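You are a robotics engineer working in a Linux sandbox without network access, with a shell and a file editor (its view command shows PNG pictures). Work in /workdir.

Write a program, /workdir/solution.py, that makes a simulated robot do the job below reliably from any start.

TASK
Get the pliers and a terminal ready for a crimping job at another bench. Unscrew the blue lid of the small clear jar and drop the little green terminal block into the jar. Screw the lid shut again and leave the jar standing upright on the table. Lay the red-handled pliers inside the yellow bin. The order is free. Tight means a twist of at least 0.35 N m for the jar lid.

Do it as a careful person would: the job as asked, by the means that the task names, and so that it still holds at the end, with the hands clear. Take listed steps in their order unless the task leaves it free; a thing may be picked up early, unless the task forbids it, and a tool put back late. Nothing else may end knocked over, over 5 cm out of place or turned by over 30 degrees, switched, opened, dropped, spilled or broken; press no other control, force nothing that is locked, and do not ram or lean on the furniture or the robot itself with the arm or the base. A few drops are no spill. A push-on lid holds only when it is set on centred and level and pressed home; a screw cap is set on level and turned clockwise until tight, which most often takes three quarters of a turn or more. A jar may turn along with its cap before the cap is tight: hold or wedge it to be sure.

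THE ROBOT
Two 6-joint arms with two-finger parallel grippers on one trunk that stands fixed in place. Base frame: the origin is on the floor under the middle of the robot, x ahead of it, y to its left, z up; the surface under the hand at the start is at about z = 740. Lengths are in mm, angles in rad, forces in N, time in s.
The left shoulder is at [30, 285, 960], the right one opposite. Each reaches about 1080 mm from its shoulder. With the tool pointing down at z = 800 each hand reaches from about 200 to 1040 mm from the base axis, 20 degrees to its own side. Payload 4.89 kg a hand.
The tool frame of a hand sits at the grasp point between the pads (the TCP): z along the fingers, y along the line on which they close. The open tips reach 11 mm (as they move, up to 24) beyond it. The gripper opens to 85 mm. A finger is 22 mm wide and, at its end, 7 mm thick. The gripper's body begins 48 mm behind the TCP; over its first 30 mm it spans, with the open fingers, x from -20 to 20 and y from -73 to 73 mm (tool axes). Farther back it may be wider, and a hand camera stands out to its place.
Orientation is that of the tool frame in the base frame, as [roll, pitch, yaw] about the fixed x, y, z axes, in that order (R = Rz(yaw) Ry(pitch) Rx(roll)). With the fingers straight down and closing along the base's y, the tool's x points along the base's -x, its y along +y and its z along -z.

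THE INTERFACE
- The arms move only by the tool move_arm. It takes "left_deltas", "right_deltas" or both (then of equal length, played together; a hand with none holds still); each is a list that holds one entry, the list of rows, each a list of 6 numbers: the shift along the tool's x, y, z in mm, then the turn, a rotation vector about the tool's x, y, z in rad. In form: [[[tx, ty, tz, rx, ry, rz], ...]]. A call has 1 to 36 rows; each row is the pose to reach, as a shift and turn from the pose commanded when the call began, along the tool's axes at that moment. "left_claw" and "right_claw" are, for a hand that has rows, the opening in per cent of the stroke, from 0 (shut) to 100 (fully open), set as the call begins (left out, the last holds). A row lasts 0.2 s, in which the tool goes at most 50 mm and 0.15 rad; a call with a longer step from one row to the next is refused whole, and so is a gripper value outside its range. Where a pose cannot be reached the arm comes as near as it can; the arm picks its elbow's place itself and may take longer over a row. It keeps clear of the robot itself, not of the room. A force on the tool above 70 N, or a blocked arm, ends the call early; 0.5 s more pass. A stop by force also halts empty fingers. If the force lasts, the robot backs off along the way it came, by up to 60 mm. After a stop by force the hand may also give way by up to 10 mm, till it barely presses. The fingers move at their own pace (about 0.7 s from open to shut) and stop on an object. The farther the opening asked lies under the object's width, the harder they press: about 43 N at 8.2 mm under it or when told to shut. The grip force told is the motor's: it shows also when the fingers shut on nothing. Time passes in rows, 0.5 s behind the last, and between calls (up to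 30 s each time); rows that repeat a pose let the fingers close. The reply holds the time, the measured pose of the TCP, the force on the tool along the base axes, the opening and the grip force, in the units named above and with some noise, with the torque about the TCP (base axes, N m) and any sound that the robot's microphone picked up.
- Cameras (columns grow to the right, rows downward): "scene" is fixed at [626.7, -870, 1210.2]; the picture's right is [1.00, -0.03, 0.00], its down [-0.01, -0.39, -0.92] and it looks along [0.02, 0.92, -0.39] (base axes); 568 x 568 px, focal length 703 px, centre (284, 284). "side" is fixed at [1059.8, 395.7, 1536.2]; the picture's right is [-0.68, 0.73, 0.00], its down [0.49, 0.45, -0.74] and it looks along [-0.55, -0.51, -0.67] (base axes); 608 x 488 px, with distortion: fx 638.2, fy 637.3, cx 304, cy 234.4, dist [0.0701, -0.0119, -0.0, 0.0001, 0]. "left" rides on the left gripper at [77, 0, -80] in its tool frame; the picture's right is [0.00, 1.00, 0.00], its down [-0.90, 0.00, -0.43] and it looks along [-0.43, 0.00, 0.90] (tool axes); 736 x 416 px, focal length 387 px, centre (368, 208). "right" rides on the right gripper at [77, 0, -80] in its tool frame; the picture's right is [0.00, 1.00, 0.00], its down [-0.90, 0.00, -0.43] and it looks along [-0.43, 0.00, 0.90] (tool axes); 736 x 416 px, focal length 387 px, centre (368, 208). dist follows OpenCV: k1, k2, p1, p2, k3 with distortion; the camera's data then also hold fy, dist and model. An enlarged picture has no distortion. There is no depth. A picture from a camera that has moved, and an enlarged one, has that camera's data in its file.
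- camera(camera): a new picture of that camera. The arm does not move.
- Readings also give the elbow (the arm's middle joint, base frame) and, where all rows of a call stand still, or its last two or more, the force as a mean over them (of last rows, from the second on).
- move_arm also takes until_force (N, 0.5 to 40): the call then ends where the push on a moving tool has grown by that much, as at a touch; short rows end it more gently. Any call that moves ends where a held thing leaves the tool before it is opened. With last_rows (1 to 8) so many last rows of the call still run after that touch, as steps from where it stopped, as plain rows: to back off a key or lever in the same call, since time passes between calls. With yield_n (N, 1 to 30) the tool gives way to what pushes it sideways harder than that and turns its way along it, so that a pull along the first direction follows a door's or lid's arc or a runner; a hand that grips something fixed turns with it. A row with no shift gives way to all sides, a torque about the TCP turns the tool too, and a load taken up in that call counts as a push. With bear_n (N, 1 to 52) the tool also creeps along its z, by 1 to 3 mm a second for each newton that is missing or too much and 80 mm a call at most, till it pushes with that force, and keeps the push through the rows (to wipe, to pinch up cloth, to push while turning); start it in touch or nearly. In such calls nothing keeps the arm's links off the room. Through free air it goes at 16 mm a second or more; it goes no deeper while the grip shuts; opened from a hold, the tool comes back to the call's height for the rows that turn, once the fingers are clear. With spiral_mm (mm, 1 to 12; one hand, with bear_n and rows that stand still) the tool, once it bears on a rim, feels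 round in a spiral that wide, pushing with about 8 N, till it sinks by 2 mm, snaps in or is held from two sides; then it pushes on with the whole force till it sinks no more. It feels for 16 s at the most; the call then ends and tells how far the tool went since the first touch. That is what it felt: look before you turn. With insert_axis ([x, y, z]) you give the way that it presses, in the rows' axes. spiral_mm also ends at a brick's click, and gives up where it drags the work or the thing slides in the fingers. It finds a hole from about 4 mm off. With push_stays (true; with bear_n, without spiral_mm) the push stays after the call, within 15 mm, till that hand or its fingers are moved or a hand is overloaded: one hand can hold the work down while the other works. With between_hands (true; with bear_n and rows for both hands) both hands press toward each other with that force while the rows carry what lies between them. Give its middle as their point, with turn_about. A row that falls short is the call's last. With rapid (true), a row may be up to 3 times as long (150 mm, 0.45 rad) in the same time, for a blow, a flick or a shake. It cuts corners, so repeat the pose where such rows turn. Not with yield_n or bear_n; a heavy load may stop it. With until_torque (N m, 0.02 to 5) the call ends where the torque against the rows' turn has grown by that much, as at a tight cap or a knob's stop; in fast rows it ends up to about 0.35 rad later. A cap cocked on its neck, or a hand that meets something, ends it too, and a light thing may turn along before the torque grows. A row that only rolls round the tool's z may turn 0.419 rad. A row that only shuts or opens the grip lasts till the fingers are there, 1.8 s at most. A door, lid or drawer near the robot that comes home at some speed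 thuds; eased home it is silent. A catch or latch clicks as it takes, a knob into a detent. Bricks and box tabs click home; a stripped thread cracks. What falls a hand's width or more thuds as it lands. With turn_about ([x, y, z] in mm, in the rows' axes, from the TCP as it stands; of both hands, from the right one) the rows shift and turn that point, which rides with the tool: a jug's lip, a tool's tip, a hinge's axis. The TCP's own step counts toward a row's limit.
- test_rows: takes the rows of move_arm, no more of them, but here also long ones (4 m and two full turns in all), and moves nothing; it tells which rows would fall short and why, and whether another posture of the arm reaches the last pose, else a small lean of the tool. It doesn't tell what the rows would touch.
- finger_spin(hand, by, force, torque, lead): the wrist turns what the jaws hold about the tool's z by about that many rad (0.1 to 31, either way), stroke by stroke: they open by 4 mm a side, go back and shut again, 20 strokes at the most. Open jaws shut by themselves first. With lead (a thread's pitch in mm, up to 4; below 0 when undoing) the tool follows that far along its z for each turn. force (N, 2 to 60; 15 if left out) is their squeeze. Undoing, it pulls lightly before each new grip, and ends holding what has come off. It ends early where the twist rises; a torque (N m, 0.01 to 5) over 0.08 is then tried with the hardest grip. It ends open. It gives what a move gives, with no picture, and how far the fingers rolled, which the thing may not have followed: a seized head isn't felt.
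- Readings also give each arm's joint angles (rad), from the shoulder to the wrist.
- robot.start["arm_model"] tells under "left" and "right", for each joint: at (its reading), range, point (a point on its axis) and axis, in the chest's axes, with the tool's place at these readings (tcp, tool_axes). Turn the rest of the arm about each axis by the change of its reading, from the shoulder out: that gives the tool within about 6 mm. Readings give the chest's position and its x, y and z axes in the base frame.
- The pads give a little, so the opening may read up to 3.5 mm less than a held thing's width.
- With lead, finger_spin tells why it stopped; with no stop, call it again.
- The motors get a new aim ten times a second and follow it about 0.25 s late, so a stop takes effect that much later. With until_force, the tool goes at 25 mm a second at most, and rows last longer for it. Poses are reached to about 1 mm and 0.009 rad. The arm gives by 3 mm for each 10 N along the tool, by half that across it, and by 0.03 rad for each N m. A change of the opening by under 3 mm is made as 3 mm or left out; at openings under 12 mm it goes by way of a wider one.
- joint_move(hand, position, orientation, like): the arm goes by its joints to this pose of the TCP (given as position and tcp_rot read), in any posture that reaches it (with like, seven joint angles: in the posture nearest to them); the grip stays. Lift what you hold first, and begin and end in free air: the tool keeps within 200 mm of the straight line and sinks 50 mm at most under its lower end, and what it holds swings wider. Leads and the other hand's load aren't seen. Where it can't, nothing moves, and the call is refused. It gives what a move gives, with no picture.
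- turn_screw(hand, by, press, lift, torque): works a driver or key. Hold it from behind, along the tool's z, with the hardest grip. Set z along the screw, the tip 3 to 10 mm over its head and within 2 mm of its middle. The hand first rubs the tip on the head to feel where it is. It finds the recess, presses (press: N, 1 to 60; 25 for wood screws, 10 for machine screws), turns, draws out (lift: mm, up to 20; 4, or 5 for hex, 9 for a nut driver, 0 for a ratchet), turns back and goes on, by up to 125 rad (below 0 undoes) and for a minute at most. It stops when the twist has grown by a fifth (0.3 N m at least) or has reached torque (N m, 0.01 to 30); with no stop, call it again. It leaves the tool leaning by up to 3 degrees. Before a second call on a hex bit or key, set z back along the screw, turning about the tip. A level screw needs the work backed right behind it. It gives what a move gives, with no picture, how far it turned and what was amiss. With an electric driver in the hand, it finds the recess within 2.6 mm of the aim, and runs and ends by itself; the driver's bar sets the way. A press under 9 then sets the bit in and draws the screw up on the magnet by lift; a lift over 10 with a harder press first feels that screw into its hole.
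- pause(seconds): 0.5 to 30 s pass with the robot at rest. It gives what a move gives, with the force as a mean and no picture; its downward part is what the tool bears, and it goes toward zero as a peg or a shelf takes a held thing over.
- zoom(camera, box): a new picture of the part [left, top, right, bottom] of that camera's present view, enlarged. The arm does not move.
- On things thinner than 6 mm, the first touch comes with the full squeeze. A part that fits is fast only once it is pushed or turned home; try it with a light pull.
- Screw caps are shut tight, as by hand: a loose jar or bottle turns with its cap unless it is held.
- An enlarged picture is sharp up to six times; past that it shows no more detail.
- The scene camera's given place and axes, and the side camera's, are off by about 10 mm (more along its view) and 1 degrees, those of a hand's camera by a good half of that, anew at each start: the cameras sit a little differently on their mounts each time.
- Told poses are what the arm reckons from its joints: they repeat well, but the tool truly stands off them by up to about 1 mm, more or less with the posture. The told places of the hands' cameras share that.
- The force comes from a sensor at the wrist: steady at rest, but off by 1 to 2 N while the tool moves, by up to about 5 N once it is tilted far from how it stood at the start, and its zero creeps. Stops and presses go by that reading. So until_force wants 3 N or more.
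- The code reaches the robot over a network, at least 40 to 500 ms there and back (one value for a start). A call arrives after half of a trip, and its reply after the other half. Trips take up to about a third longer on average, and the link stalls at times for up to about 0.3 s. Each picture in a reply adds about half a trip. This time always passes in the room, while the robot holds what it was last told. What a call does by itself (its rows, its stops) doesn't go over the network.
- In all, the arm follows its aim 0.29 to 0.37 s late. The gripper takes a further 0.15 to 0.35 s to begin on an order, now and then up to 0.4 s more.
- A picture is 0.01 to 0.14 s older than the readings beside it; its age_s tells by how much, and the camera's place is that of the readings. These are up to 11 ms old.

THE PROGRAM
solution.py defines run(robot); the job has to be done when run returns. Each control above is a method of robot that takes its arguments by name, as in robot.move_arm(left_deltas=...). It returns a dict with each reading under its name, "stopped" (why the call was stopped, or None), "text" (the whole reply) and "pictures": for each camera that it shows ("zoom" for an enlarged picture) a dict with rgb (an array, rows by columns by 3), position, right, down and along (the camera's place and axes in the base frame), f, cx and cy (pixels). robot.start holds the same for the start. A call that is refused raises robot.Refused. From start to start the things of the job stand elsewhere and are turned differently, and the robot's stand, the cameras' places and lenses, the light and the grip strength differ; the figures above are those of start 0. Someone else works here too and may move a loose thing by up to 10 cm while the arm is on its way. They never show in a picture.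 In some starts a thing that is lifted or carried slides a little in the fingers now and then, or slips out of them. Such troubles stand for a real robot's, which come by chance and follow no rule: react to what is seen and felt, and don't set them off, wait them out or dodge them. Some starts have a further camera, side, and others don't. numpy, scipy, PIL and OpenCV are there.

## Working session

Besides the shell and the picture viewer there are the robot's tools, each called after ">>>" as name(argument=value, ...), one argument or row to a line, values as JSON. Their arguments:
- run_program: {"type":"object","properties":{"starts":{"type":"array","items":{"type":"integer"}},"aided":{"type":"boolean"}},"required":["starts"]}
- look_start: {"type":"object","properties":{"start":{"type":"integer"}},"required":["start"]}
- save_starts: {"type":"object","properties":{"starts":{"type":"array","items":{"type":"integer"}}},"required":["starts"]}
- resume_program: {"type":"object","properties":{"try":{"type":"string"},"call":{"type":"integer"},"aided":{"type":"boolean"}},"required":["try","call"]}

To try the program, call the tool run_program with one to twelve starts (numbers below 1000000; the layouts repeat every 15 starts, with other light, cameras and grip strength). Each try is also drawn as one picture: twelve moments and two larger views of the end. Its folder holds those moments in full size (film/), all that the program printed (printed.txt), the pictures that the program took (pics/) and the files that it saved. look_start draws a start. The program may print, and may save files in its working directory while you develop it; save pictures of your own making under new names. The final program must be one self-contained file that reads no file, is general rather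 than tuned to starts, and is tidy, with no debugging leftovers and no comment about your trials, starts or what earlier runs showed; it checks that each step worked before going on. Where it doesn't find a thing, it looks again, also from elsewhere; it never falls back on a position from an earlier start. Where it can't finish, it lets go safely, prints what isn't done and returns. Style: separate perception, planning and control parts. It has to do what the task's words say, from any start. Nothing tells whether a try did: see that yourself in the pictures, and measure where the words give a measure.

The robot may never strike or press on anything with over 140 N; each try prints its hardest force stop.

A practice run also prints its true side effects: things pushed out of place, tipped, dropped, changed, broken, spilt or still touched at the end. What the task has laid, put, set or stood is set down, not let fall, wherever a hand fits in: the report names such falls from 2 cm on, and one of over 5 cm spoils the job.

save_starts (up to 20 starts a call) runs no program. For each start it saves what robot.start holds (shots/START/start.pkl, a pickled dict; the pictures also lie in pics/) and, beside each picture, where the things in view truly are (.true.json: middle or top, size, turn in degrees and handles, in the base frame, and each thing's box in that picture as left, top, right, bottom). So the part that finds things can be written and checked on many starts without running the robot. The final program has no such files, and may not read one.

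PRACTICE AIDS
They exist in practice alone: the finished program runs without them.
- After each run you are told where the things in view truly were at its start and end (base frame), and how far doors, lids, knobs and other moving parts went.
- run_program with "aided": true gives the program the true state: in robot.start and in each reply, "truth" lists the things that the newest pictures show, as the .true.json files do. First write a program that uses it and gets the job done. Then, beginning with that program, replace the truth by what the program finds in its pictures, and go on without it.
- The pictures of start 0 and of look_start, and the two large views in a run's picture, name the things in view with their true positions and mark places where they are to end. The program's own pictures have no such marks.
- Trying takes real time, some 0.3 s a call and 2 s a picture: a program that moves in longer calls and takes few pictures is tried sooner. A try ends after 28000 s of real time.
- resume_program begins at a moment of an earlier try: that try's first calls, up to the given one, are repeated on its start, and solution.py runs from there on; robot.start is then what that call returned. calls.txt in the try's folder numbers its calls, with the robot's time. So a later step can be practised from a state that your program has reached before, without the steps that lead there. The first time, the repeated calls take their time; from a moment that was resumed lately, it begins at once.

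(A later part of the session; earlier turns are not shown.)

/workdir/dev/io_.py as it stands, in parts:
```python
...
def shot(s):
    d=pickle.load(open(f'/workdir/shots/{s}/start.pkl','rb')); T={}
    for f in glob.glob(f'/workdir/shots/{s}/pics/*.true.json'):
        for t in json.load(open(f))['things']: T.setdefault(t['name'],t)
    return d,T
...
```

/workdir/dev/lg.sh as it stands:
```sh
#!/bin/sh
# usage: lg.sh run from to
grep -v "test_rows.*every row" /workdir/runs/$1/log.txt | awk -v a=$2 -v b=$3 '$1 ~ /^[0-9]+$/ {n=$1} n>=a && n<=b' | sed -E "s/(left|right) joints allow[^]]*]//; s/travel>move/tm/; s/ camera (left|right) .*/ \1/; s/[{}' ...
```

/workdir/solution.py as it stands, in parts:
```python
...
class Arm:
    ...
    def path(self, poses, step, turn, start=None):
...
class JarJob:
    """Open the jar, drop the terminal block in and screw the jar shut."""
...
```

>>> run_program(
  starts=[105,106,107,108,109,110,111,112,113,114,115,116],
)

```text
start 105: the program ran to its end; ended at 496 s after 258 calls; force stops 0; side effects: none; picture: runs/018_start105/film.png
truly, at the start (base frame, mm): parts jar middle [650.0, 0.0, 775.0], turned -90.0 degrees; terminal block middle [755.0, -163.0, 745.0], turned 156.0 degrees; pliers middle [807.0, -266.0, 748.0], turned -94.0 degrees; parts bin middle [607.0, 185.0, 802.0], turned 95.0 degrees; jar lid middle [650.0, 0.0, 807.0], turned -90.0 degrees; claw finger middle [825.0, 146.0, 828.0], turned to 17.5 degrees (shut 0.0, open 35.0); claw boom middle [836.0, 238.0, 826.0], turned to -0.0 degrees (shut -25.0, open 50.0); claw wrist middle [839.0, 185.0, 815.0], turned to 0.0 degrees (shut -75.0, open 75.0); claw thumb middle [865.0, 146.0, 828.0], turned to 17.5 degrees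 (shut 0.0, open 35.0); claw turntable middle [841.0, 285.0, 815.0], turned to -0.0 degrees (shut -75.0, open 75.0); stripboard middle [725.0, -245.0, 748.0], turned -84.0 degrees; servo claw rig middle [845.0, 285.0, 765.0], turned -90.0 degrees
truly, at the end (base frame, mm): parts jar middle [651.0, -1.0, 775.0], turned -92.0 degrees; terminal block middle [651.0, 0.0, 749.0], turned 146.0 degrees; pliers middle [612.0, 194.0, 752.0], turned -174.0 degrees; parts bin middle [607.0, 185.0, 802.0], turned 95.0 degrees
truly, parts that move: claw finger turns from 0 (shut) to 35 (open) degrees: 17.5 at the start, 17.5 to 17.5 on the way, 17.5 at the end; claw boom turns from -25 (shut) to 50 (open) degrees: -0 at the start, -0 to -0 on the way, -0 at the end; claw wrist turns from -75 (shut) to 75 (open) degrees: 0 at the start, 0 to 0 on the way, 0 at the end; claw thumb turns from 0 (shut) to 35 (open) degrees: 17.5 at the start, 17.5 to 17.5 on the way, 17.5 at the end; claw turntable turns from -75 (shut) to 75 (open) degrees: -0 at the start, -0 to -0 on the way, -0 at the end; tester slider slides from 0 (shut) to 10 (open) mm: -0 at the start, -0 to -0 on the way, -0 at the end
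Trouble: the grip missed the pliers.
Done: the pliers lie in the bin.
Done: the terminal block is in the jar.
Done: the lid is screwed tight.
Done: the jar stands upright.

start 106: the program ran to its end; ended at 424 s after 241 calls; force stops 0; side effects: none; picture: runs/018_start106/film.png
truly, at the start (base frame, mm): parts jar middle [650.0, 0.0, 775.0], turned -90.0 degrees; terminal block middle [717.0, -20.0, 745.0], turned 107.0 degrees; pliers middle [803.0, -170.0, 748.0], turned -88.0 degrees; parts bin middle [634.0, 219.0, 802.0], turned 22.0 degrees; jar lid middle [650.0, 0.0, 807.0], turned -90.0 degrees; claw boom middle [836.0, 238.0, 826.0], turned to -0.0 degrees (shut -25.0, open 50.0); claw turntable middle [841.0, 285.0, 815.0], turned to -0.0 degrees (shut -75.0, open 75.0); claw finger middle [825.0, 146.0, 828.0], turned to 17.5 degrees (shut 0.0, open 35.0); claw wrist middle [839.0, 185.0, 815.0], turned to 0.0 degrees (shut -75.0, open 75.0); stripboard middle [725.0, -245.0, 748.0], turned -84.0 degrees; claw thumb middle [865.0, 146.0, 828.0], turned to 17.5 degrees (shut 0.0, open 35.0); servo claw rig middle [845.0, 285.0, 765.0], turned -90.0 degrees; servo lead rig plug middle [866.0, 337.0, 762.0], turned -90.0 degrees
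truly, at the end (base frame, mm): parts jar middle [652.0, 0.0, 775.0], turned -92.0 degrees; terminal block middle [652.0, 1.0, 749.0], turned 146.0 degrees; pliers middle [625.0, 223.0, 752.0], turned -66.0 degrees; parts bin middle [634.0, 219.0, 802.0], turned 22.0 degrees
truly, parts that move: claw boom turns from -25 (shut) to 50 (open) degrees: -0 at the start, -0 to -0 on the way, -0 at the end; claw turntable turns from -75 (shut) to 75 (open) degrees: -0 at the start, -0 to -0 on the way, -0 at the end; claw finger turns from 0 (shut) to 35 (open) degrees: 17.5 at the start, 17.5 to 17.5 on the way, 17.5 at the end; claw wrist turns from -75 (shut) to 75 (open) degrees: 0 at the start, 0 to 0 on the way, 0 at the end; claw thumb turns from 0 (shut) to 35 (open) degrees: 17.5 at the start, 17.5 to 17.5 on the way, 17.5 at the end
Done: the pliers lie in the bin.
Done: the terminal block is in the jar.
Done: the lid is screwed tight.
Done: the jar stands upright.

start 107: the program ran to its end; ended at 648 s after 366 calls; force stops 0; side effects: none; picture: runs/018_start107/film.png
truly, at the start (base frame, mm): parts jar middle [650.0, 0.0, 775.0], turned -90.0 degrees; terminal block middle [776.0, -152.0, 745.0], turned -15.0 degrees; pliers middle [763.0, -333.0, 748.0], turned 172.0 degrees; parts bin middle [580.0, 191.0, 802.0], turned -174.0 degrees; jar lid middle [650.0, 0.0, 807.0], turned -90.0 degrees; claw finger middle [825.0, 146.0, 828.0], turned to 17.5 degrees (shut 0.0, open 35.0); stripboard middle [725.0, -245.0, 748.0], turned -84.0 degrees; claw boom middle [836.0, 238.0, 826.0], turned to -0.0 degrees (shut -25.0, open 50.0); claw wrist middle [839.0, 185.0, 815.0], turned to 0.0 degrees (shut -75.0, open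 75.0)
truly, at the end (base frame, mm): parts jar middle [649.0, -1.0, 775.0], turned -91.0 degrees; terminal block middle [649.0, -1.0, 749.0], turned -34.0 degrees; pliers middle [763.0, -333.0, 748.0], turned 172.0 degrees; parts bin middle [580.0, 191.0, 802.0], turned -174.0 degrees
truly, parts that move: claw finger turns from 0 (shut) to 35 (open) degrees: 17.5 at the start, 17.5 to 17.5 on the way, 17.5 at the end; claw boom turns from -25 (shut) to 50 (open) degrees: -0 at the start, -0 to -0 on the way, -0 at the end; claw wrist turns from -75 (shut) to 75 (open) degrees: 0 at the start, 0 to 0 on the way, 0 at the end; claw thumb turns from 0 (shut) to 35 (open) degrees: 17.5 at the start, 17.5 to 17.5 on the way, 17.5 at the end; claw turntable turns from -75 (shut) to 75 (open) degrees: -0 at the start, -0 to -0 on the way, -0 at the end; tester slider slides from 0 (shut) to 10 (open) mm: -0 at the start, -0 to -0 on the way, -0 at the end; heater switch turns from -12 (shut) to 12 (open) degrees: -12 at the start, -12 to -12 on the way, -12 at the end
Trouble: the right arm fell short of a pose.
Trouble: the right arm fell short of a pose.
Trouble: the right arm fell short of a pose.
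Trouble: the right arm fell short of a pose.
Trouble: the right arm fell short of a pose.
Trouble: the right arm fell short of a pose.
Trouble: the right arm fell short of a pose.
Trouble: the right arm fell short of a pose.
Trouble: the right arm fell short of a pose.
NOT DONE: the pliers lie in the bin.
Done: the terminal block is in the jar.
Done: the lid is screwed tight.
Done: the jar stands upright.

start 108: the program ran to its end; ended at 469 s after 255 calls; force stops 0; side effects: none; picture: runs/018_start108/film.png
truly, at the start (base frame, mm): parts jar middle [600.0, 50.0, 775.0], turned -90.0 degrees; terminal block middle [695.0, 3.0, 745.0], turned 52.0 degrees; pliers middle [775.0, -197.0, 748.0], turned -89.0 degrees; parts bin middle [505.0, 264.0, 802.0], turned -58.0 degrees; claw turntable middle [791.0, 335.0, 815.0], turned to -0.0 degrees (shut -75.0, open 75.0); claw boom middle [786.0, 288.0, 826.0], turned to -0.0 degrees (shut -25.0, open 50.0); servo lead rig plug middle [816.0, 387.0, 762.0], turned -90.0 degrees; claw wrist middle [789.0, 235.0, 815.0], turned to 0.0 degrees (shut -75.0, open 75.0); servo claw rig middle [795.0, 335.0, 765.0], turned -90.0 degrees; claw knob middle [733.0, 644.0, 769.0], turned to 0.0 degrees (shut -150.0, open 150.0); claw finger middle [775.0, 196.0, 828.0], turned to 17.5 degrees (shut 0.0, open 35.0); jar lid middle [600.0, 50.0, 807.0], turned -90.0 degrees; tilt knob middle [713.0, 669.0, 769.0], turned to -50.0 degrees (shut -150.0, open 150.0); claw thumb middle [815.0, 196.0, 828.0], turned to 17.5 degrees (shut 0.0, open 35.0); roll knob middle [694.0, 694.0, 769.0], turned to -0.0 degrees (shut -150.0, open 150.0); crocodile clip middle [808.0, 688.0, 793.0], turned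 -142.0 degrees
truly, at the end (base frame, mm): parts jar middle [598.0, 49.0, 775.0], turned -92.0 degrees; terminal block middle [597.0, 50.0, 749.0], turned 152.0 degrees; pliers middle [498.0, 250.0, 752.0], turned 32.0 degrees; parts bin middle [505.0, 264.0, 802.0], turned -58.0 degrees; tester slider middle [711.0, -457.0, 764.0], slid to -0.0 (shut 0.0, open 10.0)
truly, parts that move: claw turntable turns from -75 (shut) to 75 (open) degrees: -0 at the start, -0 to -0 on the way, -0 at the end; claw boom turns from -25 (shut) to 50 (open) degrees: -0 at the start, -0 to -0 on the way, -0 at the end; claw wrist turns from -75 (shut) to 75 (open) degrees: 0 at the start, 0 to 0 on the way, 0 at the end; claw knob turns from -150 (shut) to 150 (open) degrees: 0 at the start, 0 to 0 on the way, 0 at the end; claw finger turns from 0 (shut) to 35 (open) degrees: 17.5 at the start, 17.5 to 17.5 on the way, 17.5 at the end; tilt knob turns from -150 (shut) to 150 (open) degrees: -50 at the start, -50 to -50 on the way, -50 at the end; claw thumb turns from 0 (shut) to 35 (open) degrees: 17.5 at the start, 17.5 to 17.5 on the way, 17.5 at the end; roll knob turns from -150 (shut) to 150 (open) degrees: -0 at the start, -0 to -0 on the way, -0 at the end
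Trouble: the terminal block slipped out of the fingers.
Done: the pliers lie in the bin.
Done: the terminal block is in the jar.
Done: the lid is screwed tight.
Done: the jar stands upright.

start 109: the program ran to its end; ended at 397 s after 232 calls; force stops 0; side effects: none; picture: runs/018_start109/film.png
truly, at the start (base frame, mm): parts jar middle [650.0, 50.0, 775.0], turned -90.0 degrees; terminal block middle [802.0, -74.0, 745.0], turned -72.0 degrees; pliers middle [701.0, -296.0, 748.0], turned 169.0 degrees; parts bin middle [617.0, 271.0, 802.0], turned -59.0 degrees; stripboard middle [725.0, -195.0, 748.0], turned -84.0 degrees; jar lid middle [650.0, 50.0, 807.0], turned -90.0 degrees; cell tester middle [745.0, -425.0, 755.0], turned -90.0 degrees; tester slider middle [761.0, -457.0, 764.0], slid to -0.0 (shut 0.0, open 10.0)
truly, at the end (base frame, mm): parts jar middle [652.0, 49.0, 775.0], turned -92.0 degrees; terminal block middle [651.0, 49.0, 749.0], turned -31.0 degrees; pliers middle [621.0, 283.0, 752.0], turned -148.0 degrees; parts bin middle [617.0, 271.0, 802.0], turned -59.0 degrees
truly, parts that move: tester slider slides from 0 (shut) to 10 (open) mm: -0 at the start, -0 to -0 on the way, -0 at the end; claw finger turns from 0 (shut) to 35 (open) degrees: 17.5 at the start, 17.5 to 17.5 on the way, 17.5 at the end; claw thumb turns from 0 (shut) to 35 (open) degrees: 17.5 at the start, 17.5 to 17.5 on the way, 17.5 at the end; claw wrist turns from -75 (shut) to 75 (open) degrees: 0 at the start, 0 to 0 on the way, 0 at the end; claw boom turns from -25 (shut) to 50 (open) degrees: -0 at the start, -0 to -0 on the way, -0 at the end; claw turntable turns from -75 (shut) to 75 (open) degrees: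 -0 at the start, -0 to -0 on the way, -0 at the end; heater switch turns from -12 (shut) to 12 (open) degrees: -12 at the start, -12 to -12 on the way, -12 at the end
Done: the pliers lie in the bin.
Done: the terminal block is in the jar.
Done: the lid is screwed tight.
Done: the jar stands upright.

start 110: the program ran to its end; ended at 540 s after 274 calls; force stops 0; side effects: none; picture: runs/018_start110/film.png
truly, at the start (base frame, mm): parts jar middle [650.0, 50.0, 775.0], turned -90.0 degrees; terminal block middle [715.0, -95.0, 745.0], turned -172.0 degrees; pliers middle [807.0, -216.0, 748.0], turned -94.0 degrees; parts bin middle [515.0, 339.0, 802.0], turned -108.0 degrees; claw boom middle [836.0, 288.0, 826.0], turned to -0.0 degrees (shut -25.0, open 50.0); claw turntable middle [841.0, 335.0, 815.0], turned to -0.0 degrees (shut -75.0, open 75.0); claw finger middle [825.0, 196.0, 828.0], turned to 17.5 degrees (shut 0.0, open 35.0); claw wrist middle [839.0, 235.0, 815.0], turned to 0.0 degrees (shut -75.0, open 75.0); jar lid middle [650.0, 50.0, 807.0], turned -90.0 degrees; claw thumb middle [865.0, 196.0, 828.0], turned to 17.5 degrees (shut 0.0, open 35.0); servo claw rig middle [845.0, 335.0, 765.0], turned -90.0 degrees; stripboard middle [725.0, -195.0, 748.0], turned -84.0 degrees; servo lead rig plug middle [866.0, 387.0, 762.0], turned -90.0 degrees
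truly, at the end (base frame, mm): parts jar middle [648.0, 50.0, 775.0], turned -92.0 degrees; terminal block middle [649.0, 51.0, 749.0], turned -31.0 degrees; pliers middle [507.0, 333.0, 752.0], turned -18.0 degrees; parts bin middle [515.0, 339.0, 802.0], turned -108.0 degrees
truly, parts that move: claw boom turns from -25 (shut) to 50 (open) degrees: -0 at the start, -0 to -0 on the way, -0 at the end; claw turntable turns from -75 (shut) to 75 (open) degrees: -0 at the start, -0 to -0 on the way, -0 at the end; claw finger turns from 0 (shut) to 35 (open) degrees: 17.5 at the start, 17.5 to 17.5 on the way, 17.5 at the end; claw wrist turns from -75 (shut) to 75 (open) degrees: 0 at the start, 0 to 0 on the way, 0 at the end; claw thumb turns from 0 (shut) to 35 (open) degrees: 17.5 at the start, 17.5 to 17.5 on the way, 17.5 at the end; tester slider slides from 0 (shut) to 10 (open) mm: -0 at the start, -0 to -0 on the way, -0 at the end
Trouble: the terminal block slipped out of the fingers.
Trouble: the terminal block slipped out of the fingers.
Done: the pliers lie in the bin.
Done: the terminal block is in the jar.
Done: the lid is screwed tight.
Done: the jar stands upright.

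start 111: the program ran to its end; ended at 462 s after 233 calls; force stops 0; side effects: none; picture: runs/018_start111/film.png
truly, at the start (base frame, mm): parts jar middle [700.0, 0.0, 775.0], turned -90.0 degrees; terminal block middle [856.0, -88.0, 745.0], turned -62.0 degrees; pliers middle [865.0, -167.0, 748.0], turned -176.0 degrees; parts bin middle [667.0, 190.0, 802.0], turned -74.0 degrees; jar lid middle [700.0, 0.0, 807.0], turned -90.0 degrees
truly, at the end (base frame, mm): parts jar middle [700.0, 0.0, 775.0], turned -91.0 degrees; terminal block middle [699.0, 0.0, 749.0], turned -36.0 degrees; pliers middle [674.0, 199.0, 752.0], turned -163.0 degrees; parts bin middle [667.0, 190.0, 802.0], turned -74.0 degrees
truly, parts that move: claw finger turns from 0 (shut) to 35 (open) degrees: 17.5 at the start, 17.5 to 17.5 on the way, 17.5 at the end; claw thumb turns from 0 (shut) to 35 (open) degrees: 17.5 at the start, 17.5 to 17.5 on the way, 17.5 at the end; claw wrist turns from -75 (shut) to 75 (open) degrees: 0 at the start, 0 to 0 on the way, 0 at the end; claw boom turns from -25 (shut) to 50 (open) degrees: -0 at the start, -0 to -0 on the way, -0 at the end; claw turntable turns from -75 (shut) to 75 (open) degrees: -0 at the start, -0 to -0 on the way, -0 at the end
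Done: the pliers lie in the bin.
Done: the terminal block is in the jar.
Done: the lid is screwed tight.
Done: the jar stands upright.

start 112: the program ran to its end; ended at 555 s after 282 calls; force stops 0; side effects: none; picture: runs/018_start112/film.png
truly, at the start (base frame, mm): parts jar middle [600.0, -50.0, 775.0], turned -90.0 degrees; terminal block middle [688.0, -203.0, 745.0], turned 149.0 degrees; pliers middle [530.0, -294.0, 748.0], turned 138.0 degrees; parts bin middle [520.0, 282.0, 802.0], turned -80.0 degrees; jar lid middle [600.0, -50.0, 807.0], turned -90.0 degrees; claw boom middle [786.0, 188.0, 826.0], turned to -0.0 degrees (shut -25.0, open 50.0); claw turntable middle [791.0, 235.0, 815.0], turned to -0.0 degrees (shut -75.0, open 75.0); claw finger middle [775.0, 96.0, 828.0], turned to 17.5 degrees (shut 0.0, open 35.0); claw wrist middle [789.0, 135.0, 815.0], turned to 0.0 degrees (shut -75.0, open 75.0); stripboard middle [675.0, -295.0, 748.0], turned -84.0 degrees; claw thumb middle [815.0, 96.0, 828.0], turned to 17.5 degrees (shut 0.0, open 35.0); servo claw rig middle [795.0, 235.0, 765.0], turned -90.0 degrees; servo lead rig plug middle [816.0, 287.0, 762.0], turned -90.0 degrees
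truly, at the end (base frame, mm): parts jar middle [602.0, -49.0, 775.0], turned -92.0 degrees; terminal block middle [603.0, -50.0, 749.0], turned -35.0 degrees; pliers middle [506.0, 159.0, 748.0], turned 170.0 degrees; parts bin middle [520.0, 282.0, 802.0], turned -80.0 degrees; tester slider middle [711.0, -557.0, 764.0], slid to -0.0 (shut 0.0, open 10.0); cell tester middle [695.0, -525.0, 755.0], turned -90.0 degrees
truly, parts that move: claw boom turns from -25 (shut) to 50 (open) degrees: -0 at the start, -0 to -0 on the way, -0 at the end; claw turntable turns from -75 (shut) to 75 (open) degrees: -0 at the start, -0 to -0 on the way, -0 at the end; claw finger turns from 0 (shut) to 35 (open) degrees: 17.5 at the start, 17.5 to 17.5 on the way, 17.5 at the end; claw wrist turns from -75 (shut) to 75 (open) degrees: 0 at the start, 0 to 0 on the way, 0 at the end; claw thumb turns from 0 (shut) to 35 (open) degrees: 17.5 at the start, 17.5 to 17.5 on the way, 17.5 at the end; pan knob turns from -150 (shut) to 150 (open) degrees: 0 at the start, 0 to 0 on the way, 0 at the end; roll knob turns from -150 (shut) to 150 (open) degrees: -0 at the start, -0 to -0 on the way, -0 at the end; tilt knob turns from -150 (shut) to 150 (open) degrees: -50 at the start, -50 to -50 on the way, -50 at the end
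Trouble: the pliers slipped out of the fingers.
Trouble: neither hand can get at the pliers.
Trouble: neither hand can get at the pliers.
Trouble: neither hand can get at the pliers.
Trouble: neither hand can get at the pliers.
Trouble: neither hand can get at the pliers.
Trouble: neither hand can get at the pliers.
Trouble: neither hand can get at the pliers.
Trouble: neither hand can get at the pliers.
NOT DONE: the pliers lie in the bin.
Done: the terminal block is in the jar.
Done: the lid is screwed tight.
Done: the jar stands upright.

start 113: the program ran to its end; ended at 543 s after 311 calls; force stops 0; side effects: none; picture: runs/018_start113/film.png
truly, at the start (base frame, mm): parts jar middle [650.0, 0.0, 775.0], turned -90.0 degrees; terminal block middle [748.0, -169.0, 745.0], turned 108.0 degrees; pliers middle [739.0, -347.0, 748.0], turned -174.0 degrees; parts bin middle [577.0, 226.0, 802.0], turned 136.0 degrees; jar lid middle [650.0, 0.0, 807.0], turned -90.0 degrees; stripboard middle [725.0, -245.0, 748.0], turned -84.0 degrees; claw finger middle [825.0, 146.0, 828.0], turned to 17.5 degrees (shut 0.0, open 35.0); claw boom middle [836.0, 238.0, 826.0], turned to -0.0 degrees (shut -25.0, open 50.0); claw wrist middle [839.0, 185.0, 815.0], turned to 0.0 degrees (shut -75.0, open 75.0); claw turntable middle [841.0, 285.0, 815.0], turned to -0.0 degrees (shut -75.0, open 75.0); cell tester middle [745.0, -475.0, 755.0], turned -90.0 degrees; claw thumb middle [865.0, 146.0, 828.0], turned to 17.5 degrees (shut 0.0, open 35.0); tester slider middle [761.0, -507.0, 764.0], slid to -0.0 (shut 0.0, open 10.0)
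truly, at the end (base frame, mm): parts jar middle [649.0, -1.0, 775.0], turned -91.0 degrees; terminal block middle [649.0, -1.0, 749.0], turned 146.0 degrees; pliers middle [581.0, 237.0, 752.0], turned -134.0 degrees; parts bin middle [577.0, 226.0, 802.0], turned 136.0 degrees
truly, parts that move: claw finger turns from 0 (shut) to 35 (open) degrees: 17.5 at the start, 17.5 to 17.5 on the way, 17.5 at the end; claw boom turns from -25 (shut) to 50 (open) degrees: -0 at the start, -0 to -0 on the way, -0 at the end; claw wrist turns from -75 (shut) to 75 (open) degrees: 0 at the start, 0 to 0 on the way, 0 at the end; claw turntable turns from -75 (shut) to 75 (open) degrees: -0 at the start, -0 to -0 on the way, -0 at the end; claw thumb turns from 0 (shut) to 35 (open) degrees: 17.5 at the start, 17.5 to 17.5 on the way, 17.5 at the end; tester slider slides from 0 (shut) to 10 (open) mm: -0 at the start, -0 to -0 on the way, -0 at the end; heater switch turns from -12 (shut) to 12 (open) degrees: -12 at the start, -12 to -12 on the way, -12 at the end
Trouble: the terminal block slipped out of the fingers.
Trouble: the grip missed the terminal block.
Done: the pliers lie in the bin.
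Done: the terminal block is in the jar.
Done: the lid is screwed tight.
Done: the jar stands upright.

start 114: the program ran to its end; ended at 557 s after 277 calls; force stops 0; side effects: none; picture: runs/018_start114/film.png
truly, at the start (base frame, mm): parts jar middle [700.0, 50.0, 775.0], turned -90.0 degrees; terminal block middle [896.0, -20.0, 745.0], turned 105.0 degrees; pliers middle [894.0, -113.0, 748.0], turned -3.0 degrees; parts bin middle [650.0, 274.0, 802.0], turned 68.0 degrees; claw boom middle [886.0, 288.0, 826.0], turned to -0.0 degrees (shut -25.0, open 50.0); claw turntable middle [891.0, 335.0, 815.0], turned to -0.0 degrees (shut -75.0, open 75.0); claw finger middle [875.0, 196.0, 828.0], turned to 17.5 degrees (shut 0.0, open 35.0); claw wrist middle [889.0, 235.0, 815.0], turned to 0.0 degrees (shut -75.0, open 75.0); claw thumb middle [915.0, 196.0, 828.0], turned to 17.5 degrees (shut 0.0, open 35.0); servo claw rig middle [895.0, 335.0, 765.0], turned -90.0 degrees; jar lid middle [700.0, 50.0, 807.0], turned -90.0 degrees; servo lead rig plug middle [916.0, 387.0, 762.0], turned -90.0 degrees
truly, at the end (base frame, mm): parts jar middle [700.0, 50.0, 775.0], turned -92.0 degrees; terminal block middle [699.0, 50.0, 749.0], turned 147.0 degrees; pliers middle [664.0, 276.0, 752.0], turned 159.0 degrees; parts bin middle [650.0, 274.0, 802.0], turned 68.0 degrees
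truly, parts that move: claw boom turns from -25 (shut) to 50 (open) degrees: -0 at the start, -0 to -0 on the way, -0 at the end; claw turntable turns from -75 (shut) to 75 (open) degrees: -0 at the start, -0 to -0 on the way, -0 at the end; claw finger turns from 0 (shut) to 35 (open) degrees: 17.5 at the start, 17.5 to 17.5 on the way, 17.5 at the end; claw wrist turns from -75 (shut) to 75 (open) degrees: 0 at the start, 0 to 0 on the way, 0 at the end; claw thumb turns from 0 (shut) to 35 (open) degrees: 17.5 at the start, 17.5 to 17.5 on the way, 17.5 at the end
Done: the pliers lie in the bin.
Done: the terminal block is in the jar.
Done: the lid is screwed tight.
Done: the jar stands upright.

start 115: the program ran to its end; ended at 488 s after 257 calls; force stops 0; side effects: none; picture: runs/018_start115/film.png
truly, at the start (base frame, mm): parts jar middle [650.0, 50.0, 775.0], turned -90.0 degrees; terminal block middle [826.0, -20.0, 745.0], turned 0.0 degrees; pliers middle [820.0, -172.0, 748.0], turned -77.0 degrees; parts bin middle [536.0, 370.0, 802.0], turned -170.0 degrees; jar lid middle [650.0, 50.0, 807.0], turned -90.0 degrees; claw boom middle [836.0, 288.0, 826.0], turned to -0.0 degrees (shut -25.0, open 50.0); claw finger middle [825.0, 196.0, 828.0], turned to 17.5 degrees (shut 0.0, open 35.0); claw wrist middle [839.0, 235.0, 815.0], turned to 0.0 degrees (shut -75.0, open 75.0); claw turntable middle [841.0, 335.0, 815.0], turned to -0.0 degrees (shut -75.0, open 75.0); stripboard middle [725.0, -195.0, 748.0], turned -84.0 degrees; claw thumb middle [865.0, 196.0, 828.0], turned to 17.5 degrees (shut 0.0, open 35.0)
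truly, at the end (base frame, mm): parts jar middle [651.0, 50.0, 775.0], turned -92.0 degrees; terminal block middle [650.0, 49.0, 749.0], turned -31.0 degrees; pliers middle [545.0, 360.0, 752.0], turned 100.0 degrees; parts bin middle [536.0, 370.0, 802.0], turned -170.0 degrees
truly, parts that move: claw boom turns from -25 (shut) to 50 (open) degrees: -0 at the start, -0 to -0 on the way, -0 at the end; claw finger turns from 0 (shut) to 35 (open) degrees: 17.5 at the start, 17.5 to 17.5 on the way, 17.5 at the end; claw wrist turns from -75 (shut) to 75 (open) degrees: 0 at the start, 0 to 0 on the way, 0 at the end; claw turntable turns from -75 (shut) to 75 (open) degrees: -0 at the start, -0 to -0 on the way, -0 at the end; claw thumb turns from 0 (shut) to 35 (open) degrees: 17.5 at the start, 17.5 to 17.5 on the way, 17.5 at the end
Done: the pliers lie in the bin.
Done: the terminal block is in the jar.
Done: the lid is screwed tight.
Done: the jar stands upright.

start 116: the program ran to its end; ended at 421 s after 229 calls; force stops 0; side effects: none; picture: runs/018_start116/film.png
truly, at the start (base frame, mm): parts jar middle [650.0, -50.0, 775.0], turned -90.0 degrees; terminal block middle [701.0, -148.0, 745.0], turned -87.0 degrees; pliers middle [807.0, -316.0, 748.0], turned -94.0 degrees; parts bin middle [569.0, 300.0, 802.0], turned -134.0 degrees; claw boom middle [836.0, 188.0, 826.0], turned to -0.0 degrees (shut -25.0, open 50.0); claw turntable middle [841.0, 235.0, 815.0], turned to -0.0 degrees (shut -75.0, open 75.0); claw finger middle [825.0, 96.0, 828.0], turned to 17.5 degrees (shut 0.0, open 35.0); claw wrist middle [839.0, 135.0, 815.0], turned to 0.0 degrees (shut -75.0, open 75.0); claw thumb middle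 [865.0, 96.0, 828.0], turned to 17.5 degrees (shut 0.0, open 35.0); servo claw rig middle [845.0, 235.0, 765.0], turned -90.0 degrees; jar lid middle [650.0, -50.0, 807.0], turned -90.0 degrees; servo lead rig plug middle [866.0, 287.0, 762.0], turned -90.0 degrees
truly, at the end (base frame, mm): parts jar middle [650.0, -50.0, 775.0], turned -91.0 degrees; terminal block middle [649.0, -50.0, 749.0], turned -34.0 degrees; pliers middle [582.0, 302.0, 752.0], turned 136.0 degrees; parts bin middle [569.0, 300.0, 802.0], turned -134.0 degrees
truly, parts that move: claw boom turns from -25 (shut) to 50 (open) degrees: -0 at the start, -0 to -0 on the way, -0 at the end; claw turntable turns from -75 (shut) to 75 (open) degrees: -0 at the start, -0 to -0 on the way, -0 at the end; claw finger turns from 0 (shut) to 35 (open) degrees: 17.5 at the start, 17.5 to 17.5 on the way, 17.5 at the end; claw wrist turns from -75 (shut) to 75 (open) degrees: 0 at the start, 0 to 0 on the way, 0 at the end; claw thumb turns from 0 (shut) to 35 (open) degrees: 17.5 at the start, 17.5 to 17.5 on the way, 17.5 at the end; pan knob turns from -150 (shut) to 150 (open) degrees: 0 at the start, 0 to 0 on the way, 0 at the end; claw knob turns from -150 (shut) to 150 (open) degrees: 0 at the start, 0 to 0 on the way, 0 at the end; tilt knob turns from -150 (shut) to 150 (open) degrees: -50 at the start, -50 to -50 on the way, -50 at the end
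Done: the pliers lie in the bin.
Done: the terminal block is in the jar.
Done: the lid is screwed tight.
Done: the jar stands upright.
```

```bash
cd /workdir; ls runs/018_start107 runs/018_start107/film; sed -n 60,130p runs/018_start107/calls.txt | cut -c1-220
```

```text
runs/018_start107:
calls.txt
film
film.png
pics
printed.txt
solution.py

runs/018_start107/film:
00_0s.png
01_28s.png
02_64s.png
03_94s.png
04_121s.png
05_155s.png
06_213s.png
07_271s.png
08_341s.png
09_423s.png
10_555s.png
11_648s.png
60 74.6 s move_arm
61 74.7 s camera
62 80.6 s move_arm
63 80.7 s test_rows
64 84.1 s move_arm
65 84.1 s camera
66 87.2 s test_rows
67 87.2 s test_rows
68 87.3 s test_rows
69 87.4 s test_rows
70 94.2 s move_arm
71 94.2 s camera
72 94.6 s test_rows
73 94.7 s test_rows
74 99.0 s move_arm
75 100.7 s move_arm
76 102.5 s move_arm
77 108.0 s move_arm
78 108.1 s test_rows
79 111.3 s move_arm
80 111.4 s camera
81 114.7 s move_arm
82 114.8 s test_rows
83 118.2 s move_arm
84 118.3 s camera
85 121.2 s test_rows
86 121.3 s test_rows
87 121.3 s test_rows
88 121.4 s test_rows
89 128.2 s move_arm
90 128.3 s camera
91 128.6 s test_rows
92 128.7 s test_rows
93 133.0 s move_arm
94 134.7 s move_arm
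95 136.5 s move_arm
96 142.1 s move_arm
97 142.2 s test_rows
98 145.3 s move_arm
99 145.4 s camera
100 148.8 s move_arm
101 148.9 s test_rows
102 152.2 s move_arm
103 152.3 s camera
104 155.4 s test_rows
105 155.5 s test_rows
106 155.6 s test_rows
107 155.6 s test_rows
108 162.4 s move_arm
109 162.5 s camera
110 162.8 s test_rows
111 162.8 s test_rows
112 167.2 s move_arm
113 168.5 s move_arm
114 170.1 s move_arm
115 175.7 s move_arm
116 175.8 s test_rows
117 178.9 s move_arm
118 179.0 s camera
119 182.4 s move_arm
120 182.5 s test_rows
121 185.9 s move_arm
122 185.9 s camera
123 188.7 s test_rows
124 188.8 s test_rows
125 188.9 s test_rows
126 189.0 s test_rows
127 195.7 s move_arm
128 195.8 s camera
129 196.1 s test_rows
130 196.2 s test_rows
```

View /workdir/runs/018_start107/film.png

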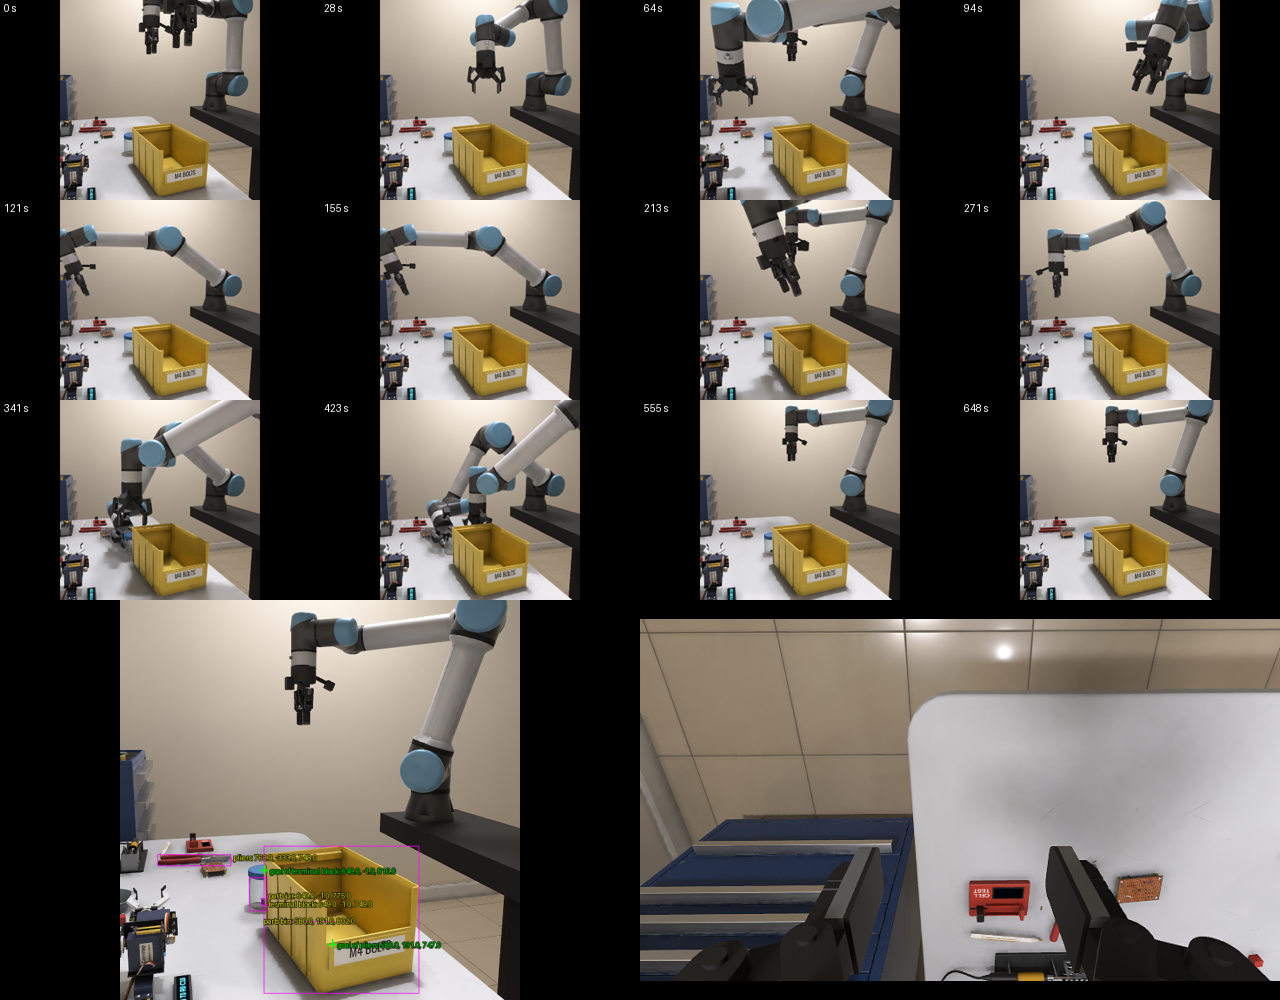

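View /workdir/runs/018_start112/film.png

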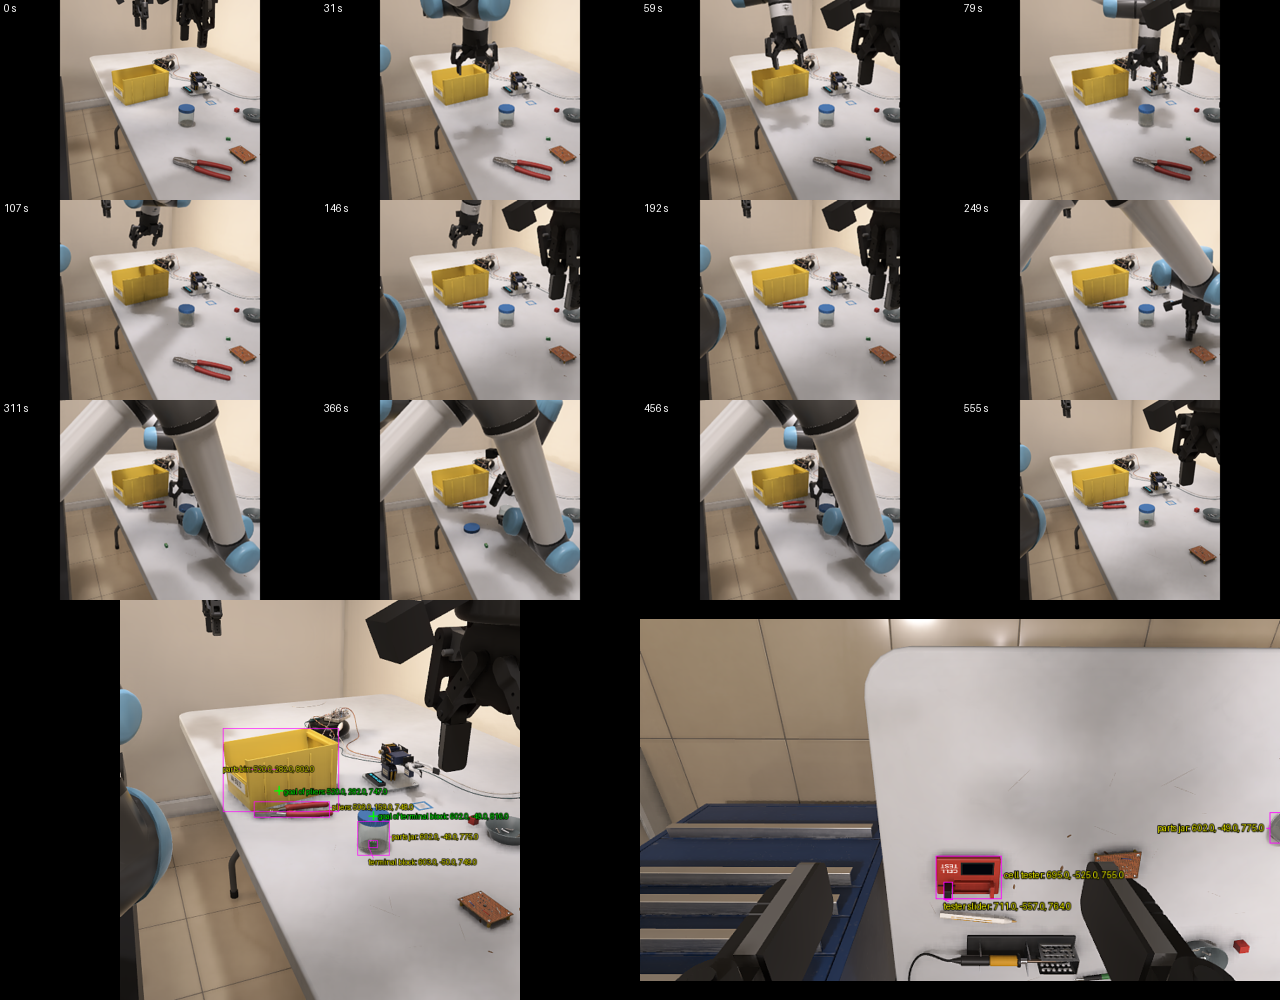

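```bash
cd /workdir; cat > dev/wrapper.py <<'E'
import sys
sys.path.insert(0,'/workdir/dev')
from wrap import run
E
cat > dev/fault.py <<'E'
def install(sol,robot,pr):
    sol.JarJob.step=lambda self:(_ for _ in ()).throw(SystemExit())
    p=sol.persist
    def persist(bench,step,*a,**k):
        k['patience']=min(k.get('patience',6),2)
        return p(bench,step,*a,**k)
    sol.persist=persist
    def jar(self): self.to_fill=False
    sol.JarJob.step=jar
E
cp dev/wrapper.py solution.py
```

```text
(no output)
```

>>> run_program(
  starts=[107],
)

```text
start 107: the program ran to its end; ended at 208 s after 134 calls; force stops 0; side effects: none; picture: runs/019_start107/film.png
truly, at the start (base frame, mm): parts jar middle [650.0, 0.0, 775.0], turned -90.0 degrees; terminal block middle [776.0, -152.0, 745.0], turned -15.0 degrees; pliers middle [763.0, -333.0, 748.0], turned 172.0 degrees; parts bin middle [580.0, 191.0, 802.0], turned -174.0 degrees; jar lid middle [650.0, 0.0, 807.0], turned -90.0 degrees; claw finger middle [825.0, 146.0, 828.0], turned to 17.5 degrees (shut 0.0, open 35.0); stripboard middle [725.0, -245.0, 748.0], turned -84.0 degrees; claw boom middle [836.0, 238.0, 826.0], turned to -0.0 degrees (shut -25.0, open 50.0); claw wrist middle [839.0, 185.0, 815.0], turned to 0.0 degrees (shut -75.0, open 75.0)
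truly, at the end (base frame, mm): parts jar middle [650.0, 0.0, 775.0], turned -90.0 degrees; terminal block middle [776.0, -152.0, 745.0], turned -15.0 degrees; pliers middle [763.0, -333.0, 748.0], turned 172.0 degrees; parts bin middle [580.0, 191.0, 802.0], turned -174.0 degrees
truly, parts that move: claw finger turns from 0 (shut) to 35 (open) degrees: 17.5 at the start, 17.5 to 17.5 on the way, 17.5 at the end; claw boom turns from -25 (shut) to 50 (open) degrees: -0 at the start, -0 to -0 on the way, -0 at the end; claw wrist turns from -75 (shut) to 75 (open) degrees: 0 at the start, 0 to 0 on the way, 0 at the end; claw thumb turns from 0 (shut) to 35 (open) degrees: 17.5 at the start, 17.5 to 17.5 on the way, 17.5 at the end; claw turntable turns from -75 (shut) to 75 (open) degrees: -0 at the start, -0 to -0 on the way, -0 at the end; tester slider slides from 0 (shut) to 10 (open) mm: -0 at the start, -0 to -0 on the way, -0 at the end; heater switch turns from -12 (shut) to 12 (open) degrees: -12 at the start, -12 to -12 on the way, -12 at the end
Trouble: the right arm fell short of a pose.
Trouble: the right arm fell short of a pose.
Trouble: the right arm fell short of a pose.
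Trouble: the right arm fell short of a pose.
NOT DONE: the pliers lie in the bin.
NOT DONE: the terminal block is in the jar.
Done: the lid is screwed tight.
Done: the jar stands upright.
```

```bash
cd /workdir; dev/lg.sh 019_start107 58 84 260
```

```text
58 calibrate_camera>look left
 = calibrate (([-3.4 , 4.88, 4.24,-0.56, 6.98, 2.51]),([649.9 , -1.14,812.75]),(0.28))
 = find_bin ([574.21,186.77,739.75]),yaw=(1.69),spread=0.0)
60 view_bin>look_at>travel left left_claw: 100.0 t=74.5 [625.0,193.3,1000.7] h=-172.8 l=22.0 F=[0.7,0.0,-0.3] T=[0.0,0.11,0.06] gap=85.3 
61 view_bin>look_at>look left
 = find_bin ([580.44,189.46,739.75]),yaw=(1.67),spread=0.0)
 = find_pliers ([ 761.57,-339.83, 739.75]),yaw=(3.00),spread=(0.15))
62 use>park>travel left t=80.2 [430.2,539.9,1099.5] h=-179.9 l=0.3 F=[0.3,0.0,-0.6] T=[0.02,0.02,0.03] gap=85.3 
64 confirm>look_at>travel right right_claw: 100.0 t=83.6 [815.5,-333.8,937.2] h=-173.7 l=21.9 F=[1.5,1.4,1.4] T=[-0.17,0.11,0.07] gap=85.3 
65 confirm>look_at>look right
 = find_pliers ([ 759.11,-341.24, 739.75]),yaw=(2.99),spread=(0.22))
68 look_at>first_reached>can_reach test_rows right right hand would fall short: row 2 (row 2: joint 3 at its end (1 is at the shoulder); short by 126.0 mm and 0.
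70 view_bin>look_at>travel right right_claw: 100.0 t=93.2 [530.0,184.7,1000.6] h=6.3 l=22.0 F=[-1.7,-1.0,-1.0] T=[0.12,-0.27,0.04] gap=85.3 
71 view_bin>look_at>look right
 = find_bin ([579.41,189.65,739.75]),yaw=(1.68),spread=0.0)
72 hover>choose_grasp>can_reach test_rows right right hand would fall short: row 4,5 (row 4: joint 6 at its end (1 is at the shoulder); short by 82.0 mm and 
74 pick>hover>travel right right_claw: 74.37 t=98.0 [754.8,-339.8,890.8] h=-9.1 l=0.3 F=[-0.1,0.1,0.5] T=[-0.02,-0.02,0.02] gap=63.2 
75 pick>hover>lower right force: 6 t=99.7 [755.1,-338.7,873.3] h=-9.1 l=0.3 F=[-0.1,0.6,0.4] T=[-0.1,-0.01,0.01] gap=63.2 right hand out of reach,approached as far as the arm can: row 3 (row 3: joint 6 at its end (1 is at the shoulder); short by 9.0 mm and 0.0
 >>> Trouble: the right arm fell short of a pose.
76 clear_hands>rise right t=101.4 [754.6,-338.7,931.2] h=-9.1 l=0.4 F=[-0.6,0.6,-0.6] T=[-0.1,-0.08,-0.01] gap=63.2 
77 use>park>travel right t=107.0 [430.5,-541.0,1099.9] h=-179.9 l=0.2 F=[-0.3,0.6,-1.4] T=[-0.09,-0.04,-0.01] gap=63.2 
79 view_bin>look_at>travel left left_claw: 100.0 t=110.3 [630.3,194.7,1000.2] h=-173.7 l=22.1 F=[0.6,0.8,-0.5] T=[-0.1,0.11,0.08] gap=85.3 
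80 view_bin>look_at>look left
 = find_bin ([580.17,189.76,739.75]),yaw=(1.67),spread=0.0)
81 use>park>travel left t=113.7 [429.8,540.4,1100.6] h=-179.9 l=0.1 F=[0.4,0.0,-0.4] T=[-0.01,0.04,0.0] gap=85.3 
83 confirm>look_at>travel right right_claw: 100.0 t=117.2 [811.8,-334.2,935.6] h=-173.4 l=22.0 F=[1.0,0.4,1.3] T=[-0.05,0.02,0.03] gap=85.3 
84 confirm>look_at>look right
 = find_pliers ([ 759.52,-341.34, 739.75]),yaw=(3.00),spread=(0.21))
```

```bash
cd /workdir; grep -E "^(68|72|73|75) " runs/019_start107/log.txt; python3 - <<'E'
import sys; sys.path.insert(0,'dev')
from io_ import *
d,T=shot(1000)
for h in ('left','right'):
    m=d['arm_model'][h]; print(h,np.round(m['range'],2).tolist(),m['at'], d[h+'_tcp_rot'], d[h+'_position'])
    print(np.round(m['point']).tolist(), np.round(m['axis'],2).tolist())
print(d.keys())
E
```

```text
68 look_at>first_reached>can_reach test_rows right  right hand would fall short: row 2 (row 2: joint 3 at its end (1 is at the shoulder); short by 126.0 mm and 0.
72 hover>choose_grasp>can_reach test_rows right  right hand would fall short: row 4, 5 (row 4: joint 6 at its end (1 is at the shoulder); short by 82.0 mm and 
73 hover>choose_grasp>can_reach test_rows right  every row is in reach
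75 pick>hover>lower  right {'until_force': 6} t=99.7 [755.1, -338.7, 873.3] h=-9.1 l=0.3 F=[-0.1, 0.6, 0.4] T=[-0.1, -0.01, 0.01] gap=63.2 right hand out of reach, approached as far as the arm can: row 3 (row 3: joint 6 at its end (1 is at the shoulder); short by 9.0 mm and 0.017 rad)
left [[-2.97, 2.97], [-1.66, 1.95], [0.0, 0.0], [0.03, 2.86], [-1.15, 4.76], [-2.97, 2.97], [-3.05, 3.05]] [-0.25063, -0.03944, 0.0, 1.61234, 1.57184, 1.57359, -0.25482] [3.14, -0.002, 3.138] [553.4, 408.6, 1141.9]
[[60.0, 420.0, 0.0], [94.0, 286.0, 0.0], [94.0, 286.0, 0.0], [46.0, 409.0, 425.0], [425.0, 506.0, 424.0], [457.0, 383.0, 424.0], [554.0, 408.0, 324.0]] [[0.0, 0.0, -1.0], [-0.25, 0.97, 0.0], [0.0, 0.0, 0.0], [-0.25, 0.97, 0.0], [0.25, -0.97, 0.0], [0.97, 0.25, -0.0], [0.0, -0.0, 1.0]]
right [[-2.97, 2.97], [-1.66, 1.95], [0.0, 0.0], [0.03, 2.86], [-1.15, 4.76], [-2.97, 2.97], [-3.05, 3.05]] [0.28885, 0.12514, 0.0, 1.50482, 1.62926, 1.57062, 0.28833] [3.141, 0.0, -3.141] [543.5, -136.5, 1116.2]
[[60.0, -420.0, 0.0], [21.0, -288.0, 0.0], [21.0, -288.0, 0.0], [109.0, -398.0, 422.0], [484.0, -287.0, 398.0], [448.0, -165.0, 398.0], [544.0, -136.0, 298.0]] [[0.0, 0.0, 1.0], [-0.28, 0.96, 0.0], [0.0, 0.0, 0.0], [-0.28, 0.96, 0.0], [0.28, -0.96, 0.0], [-0.96, -0.28, 0.0], [-0.0, 0.0, -1.0]]
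dict_keys(['stopped', 'text', 'time_s', 'left_position', 'left_tcp_rot', 'left_contact_force', 'left_wrist_torque', 'left_finger_gap', 'left_gripper_force', 'left_joint angles', 'left_elbow', 'right_position', 'right_tcp_rot', 'right_contact_force', 'right_wrist_torque', 'right_finger_gap', 'right_gripper_force', 'right_joint angles', 'right_elbow', 'chest position', 'chest axes', 'pictures', 'arm_model'])
```

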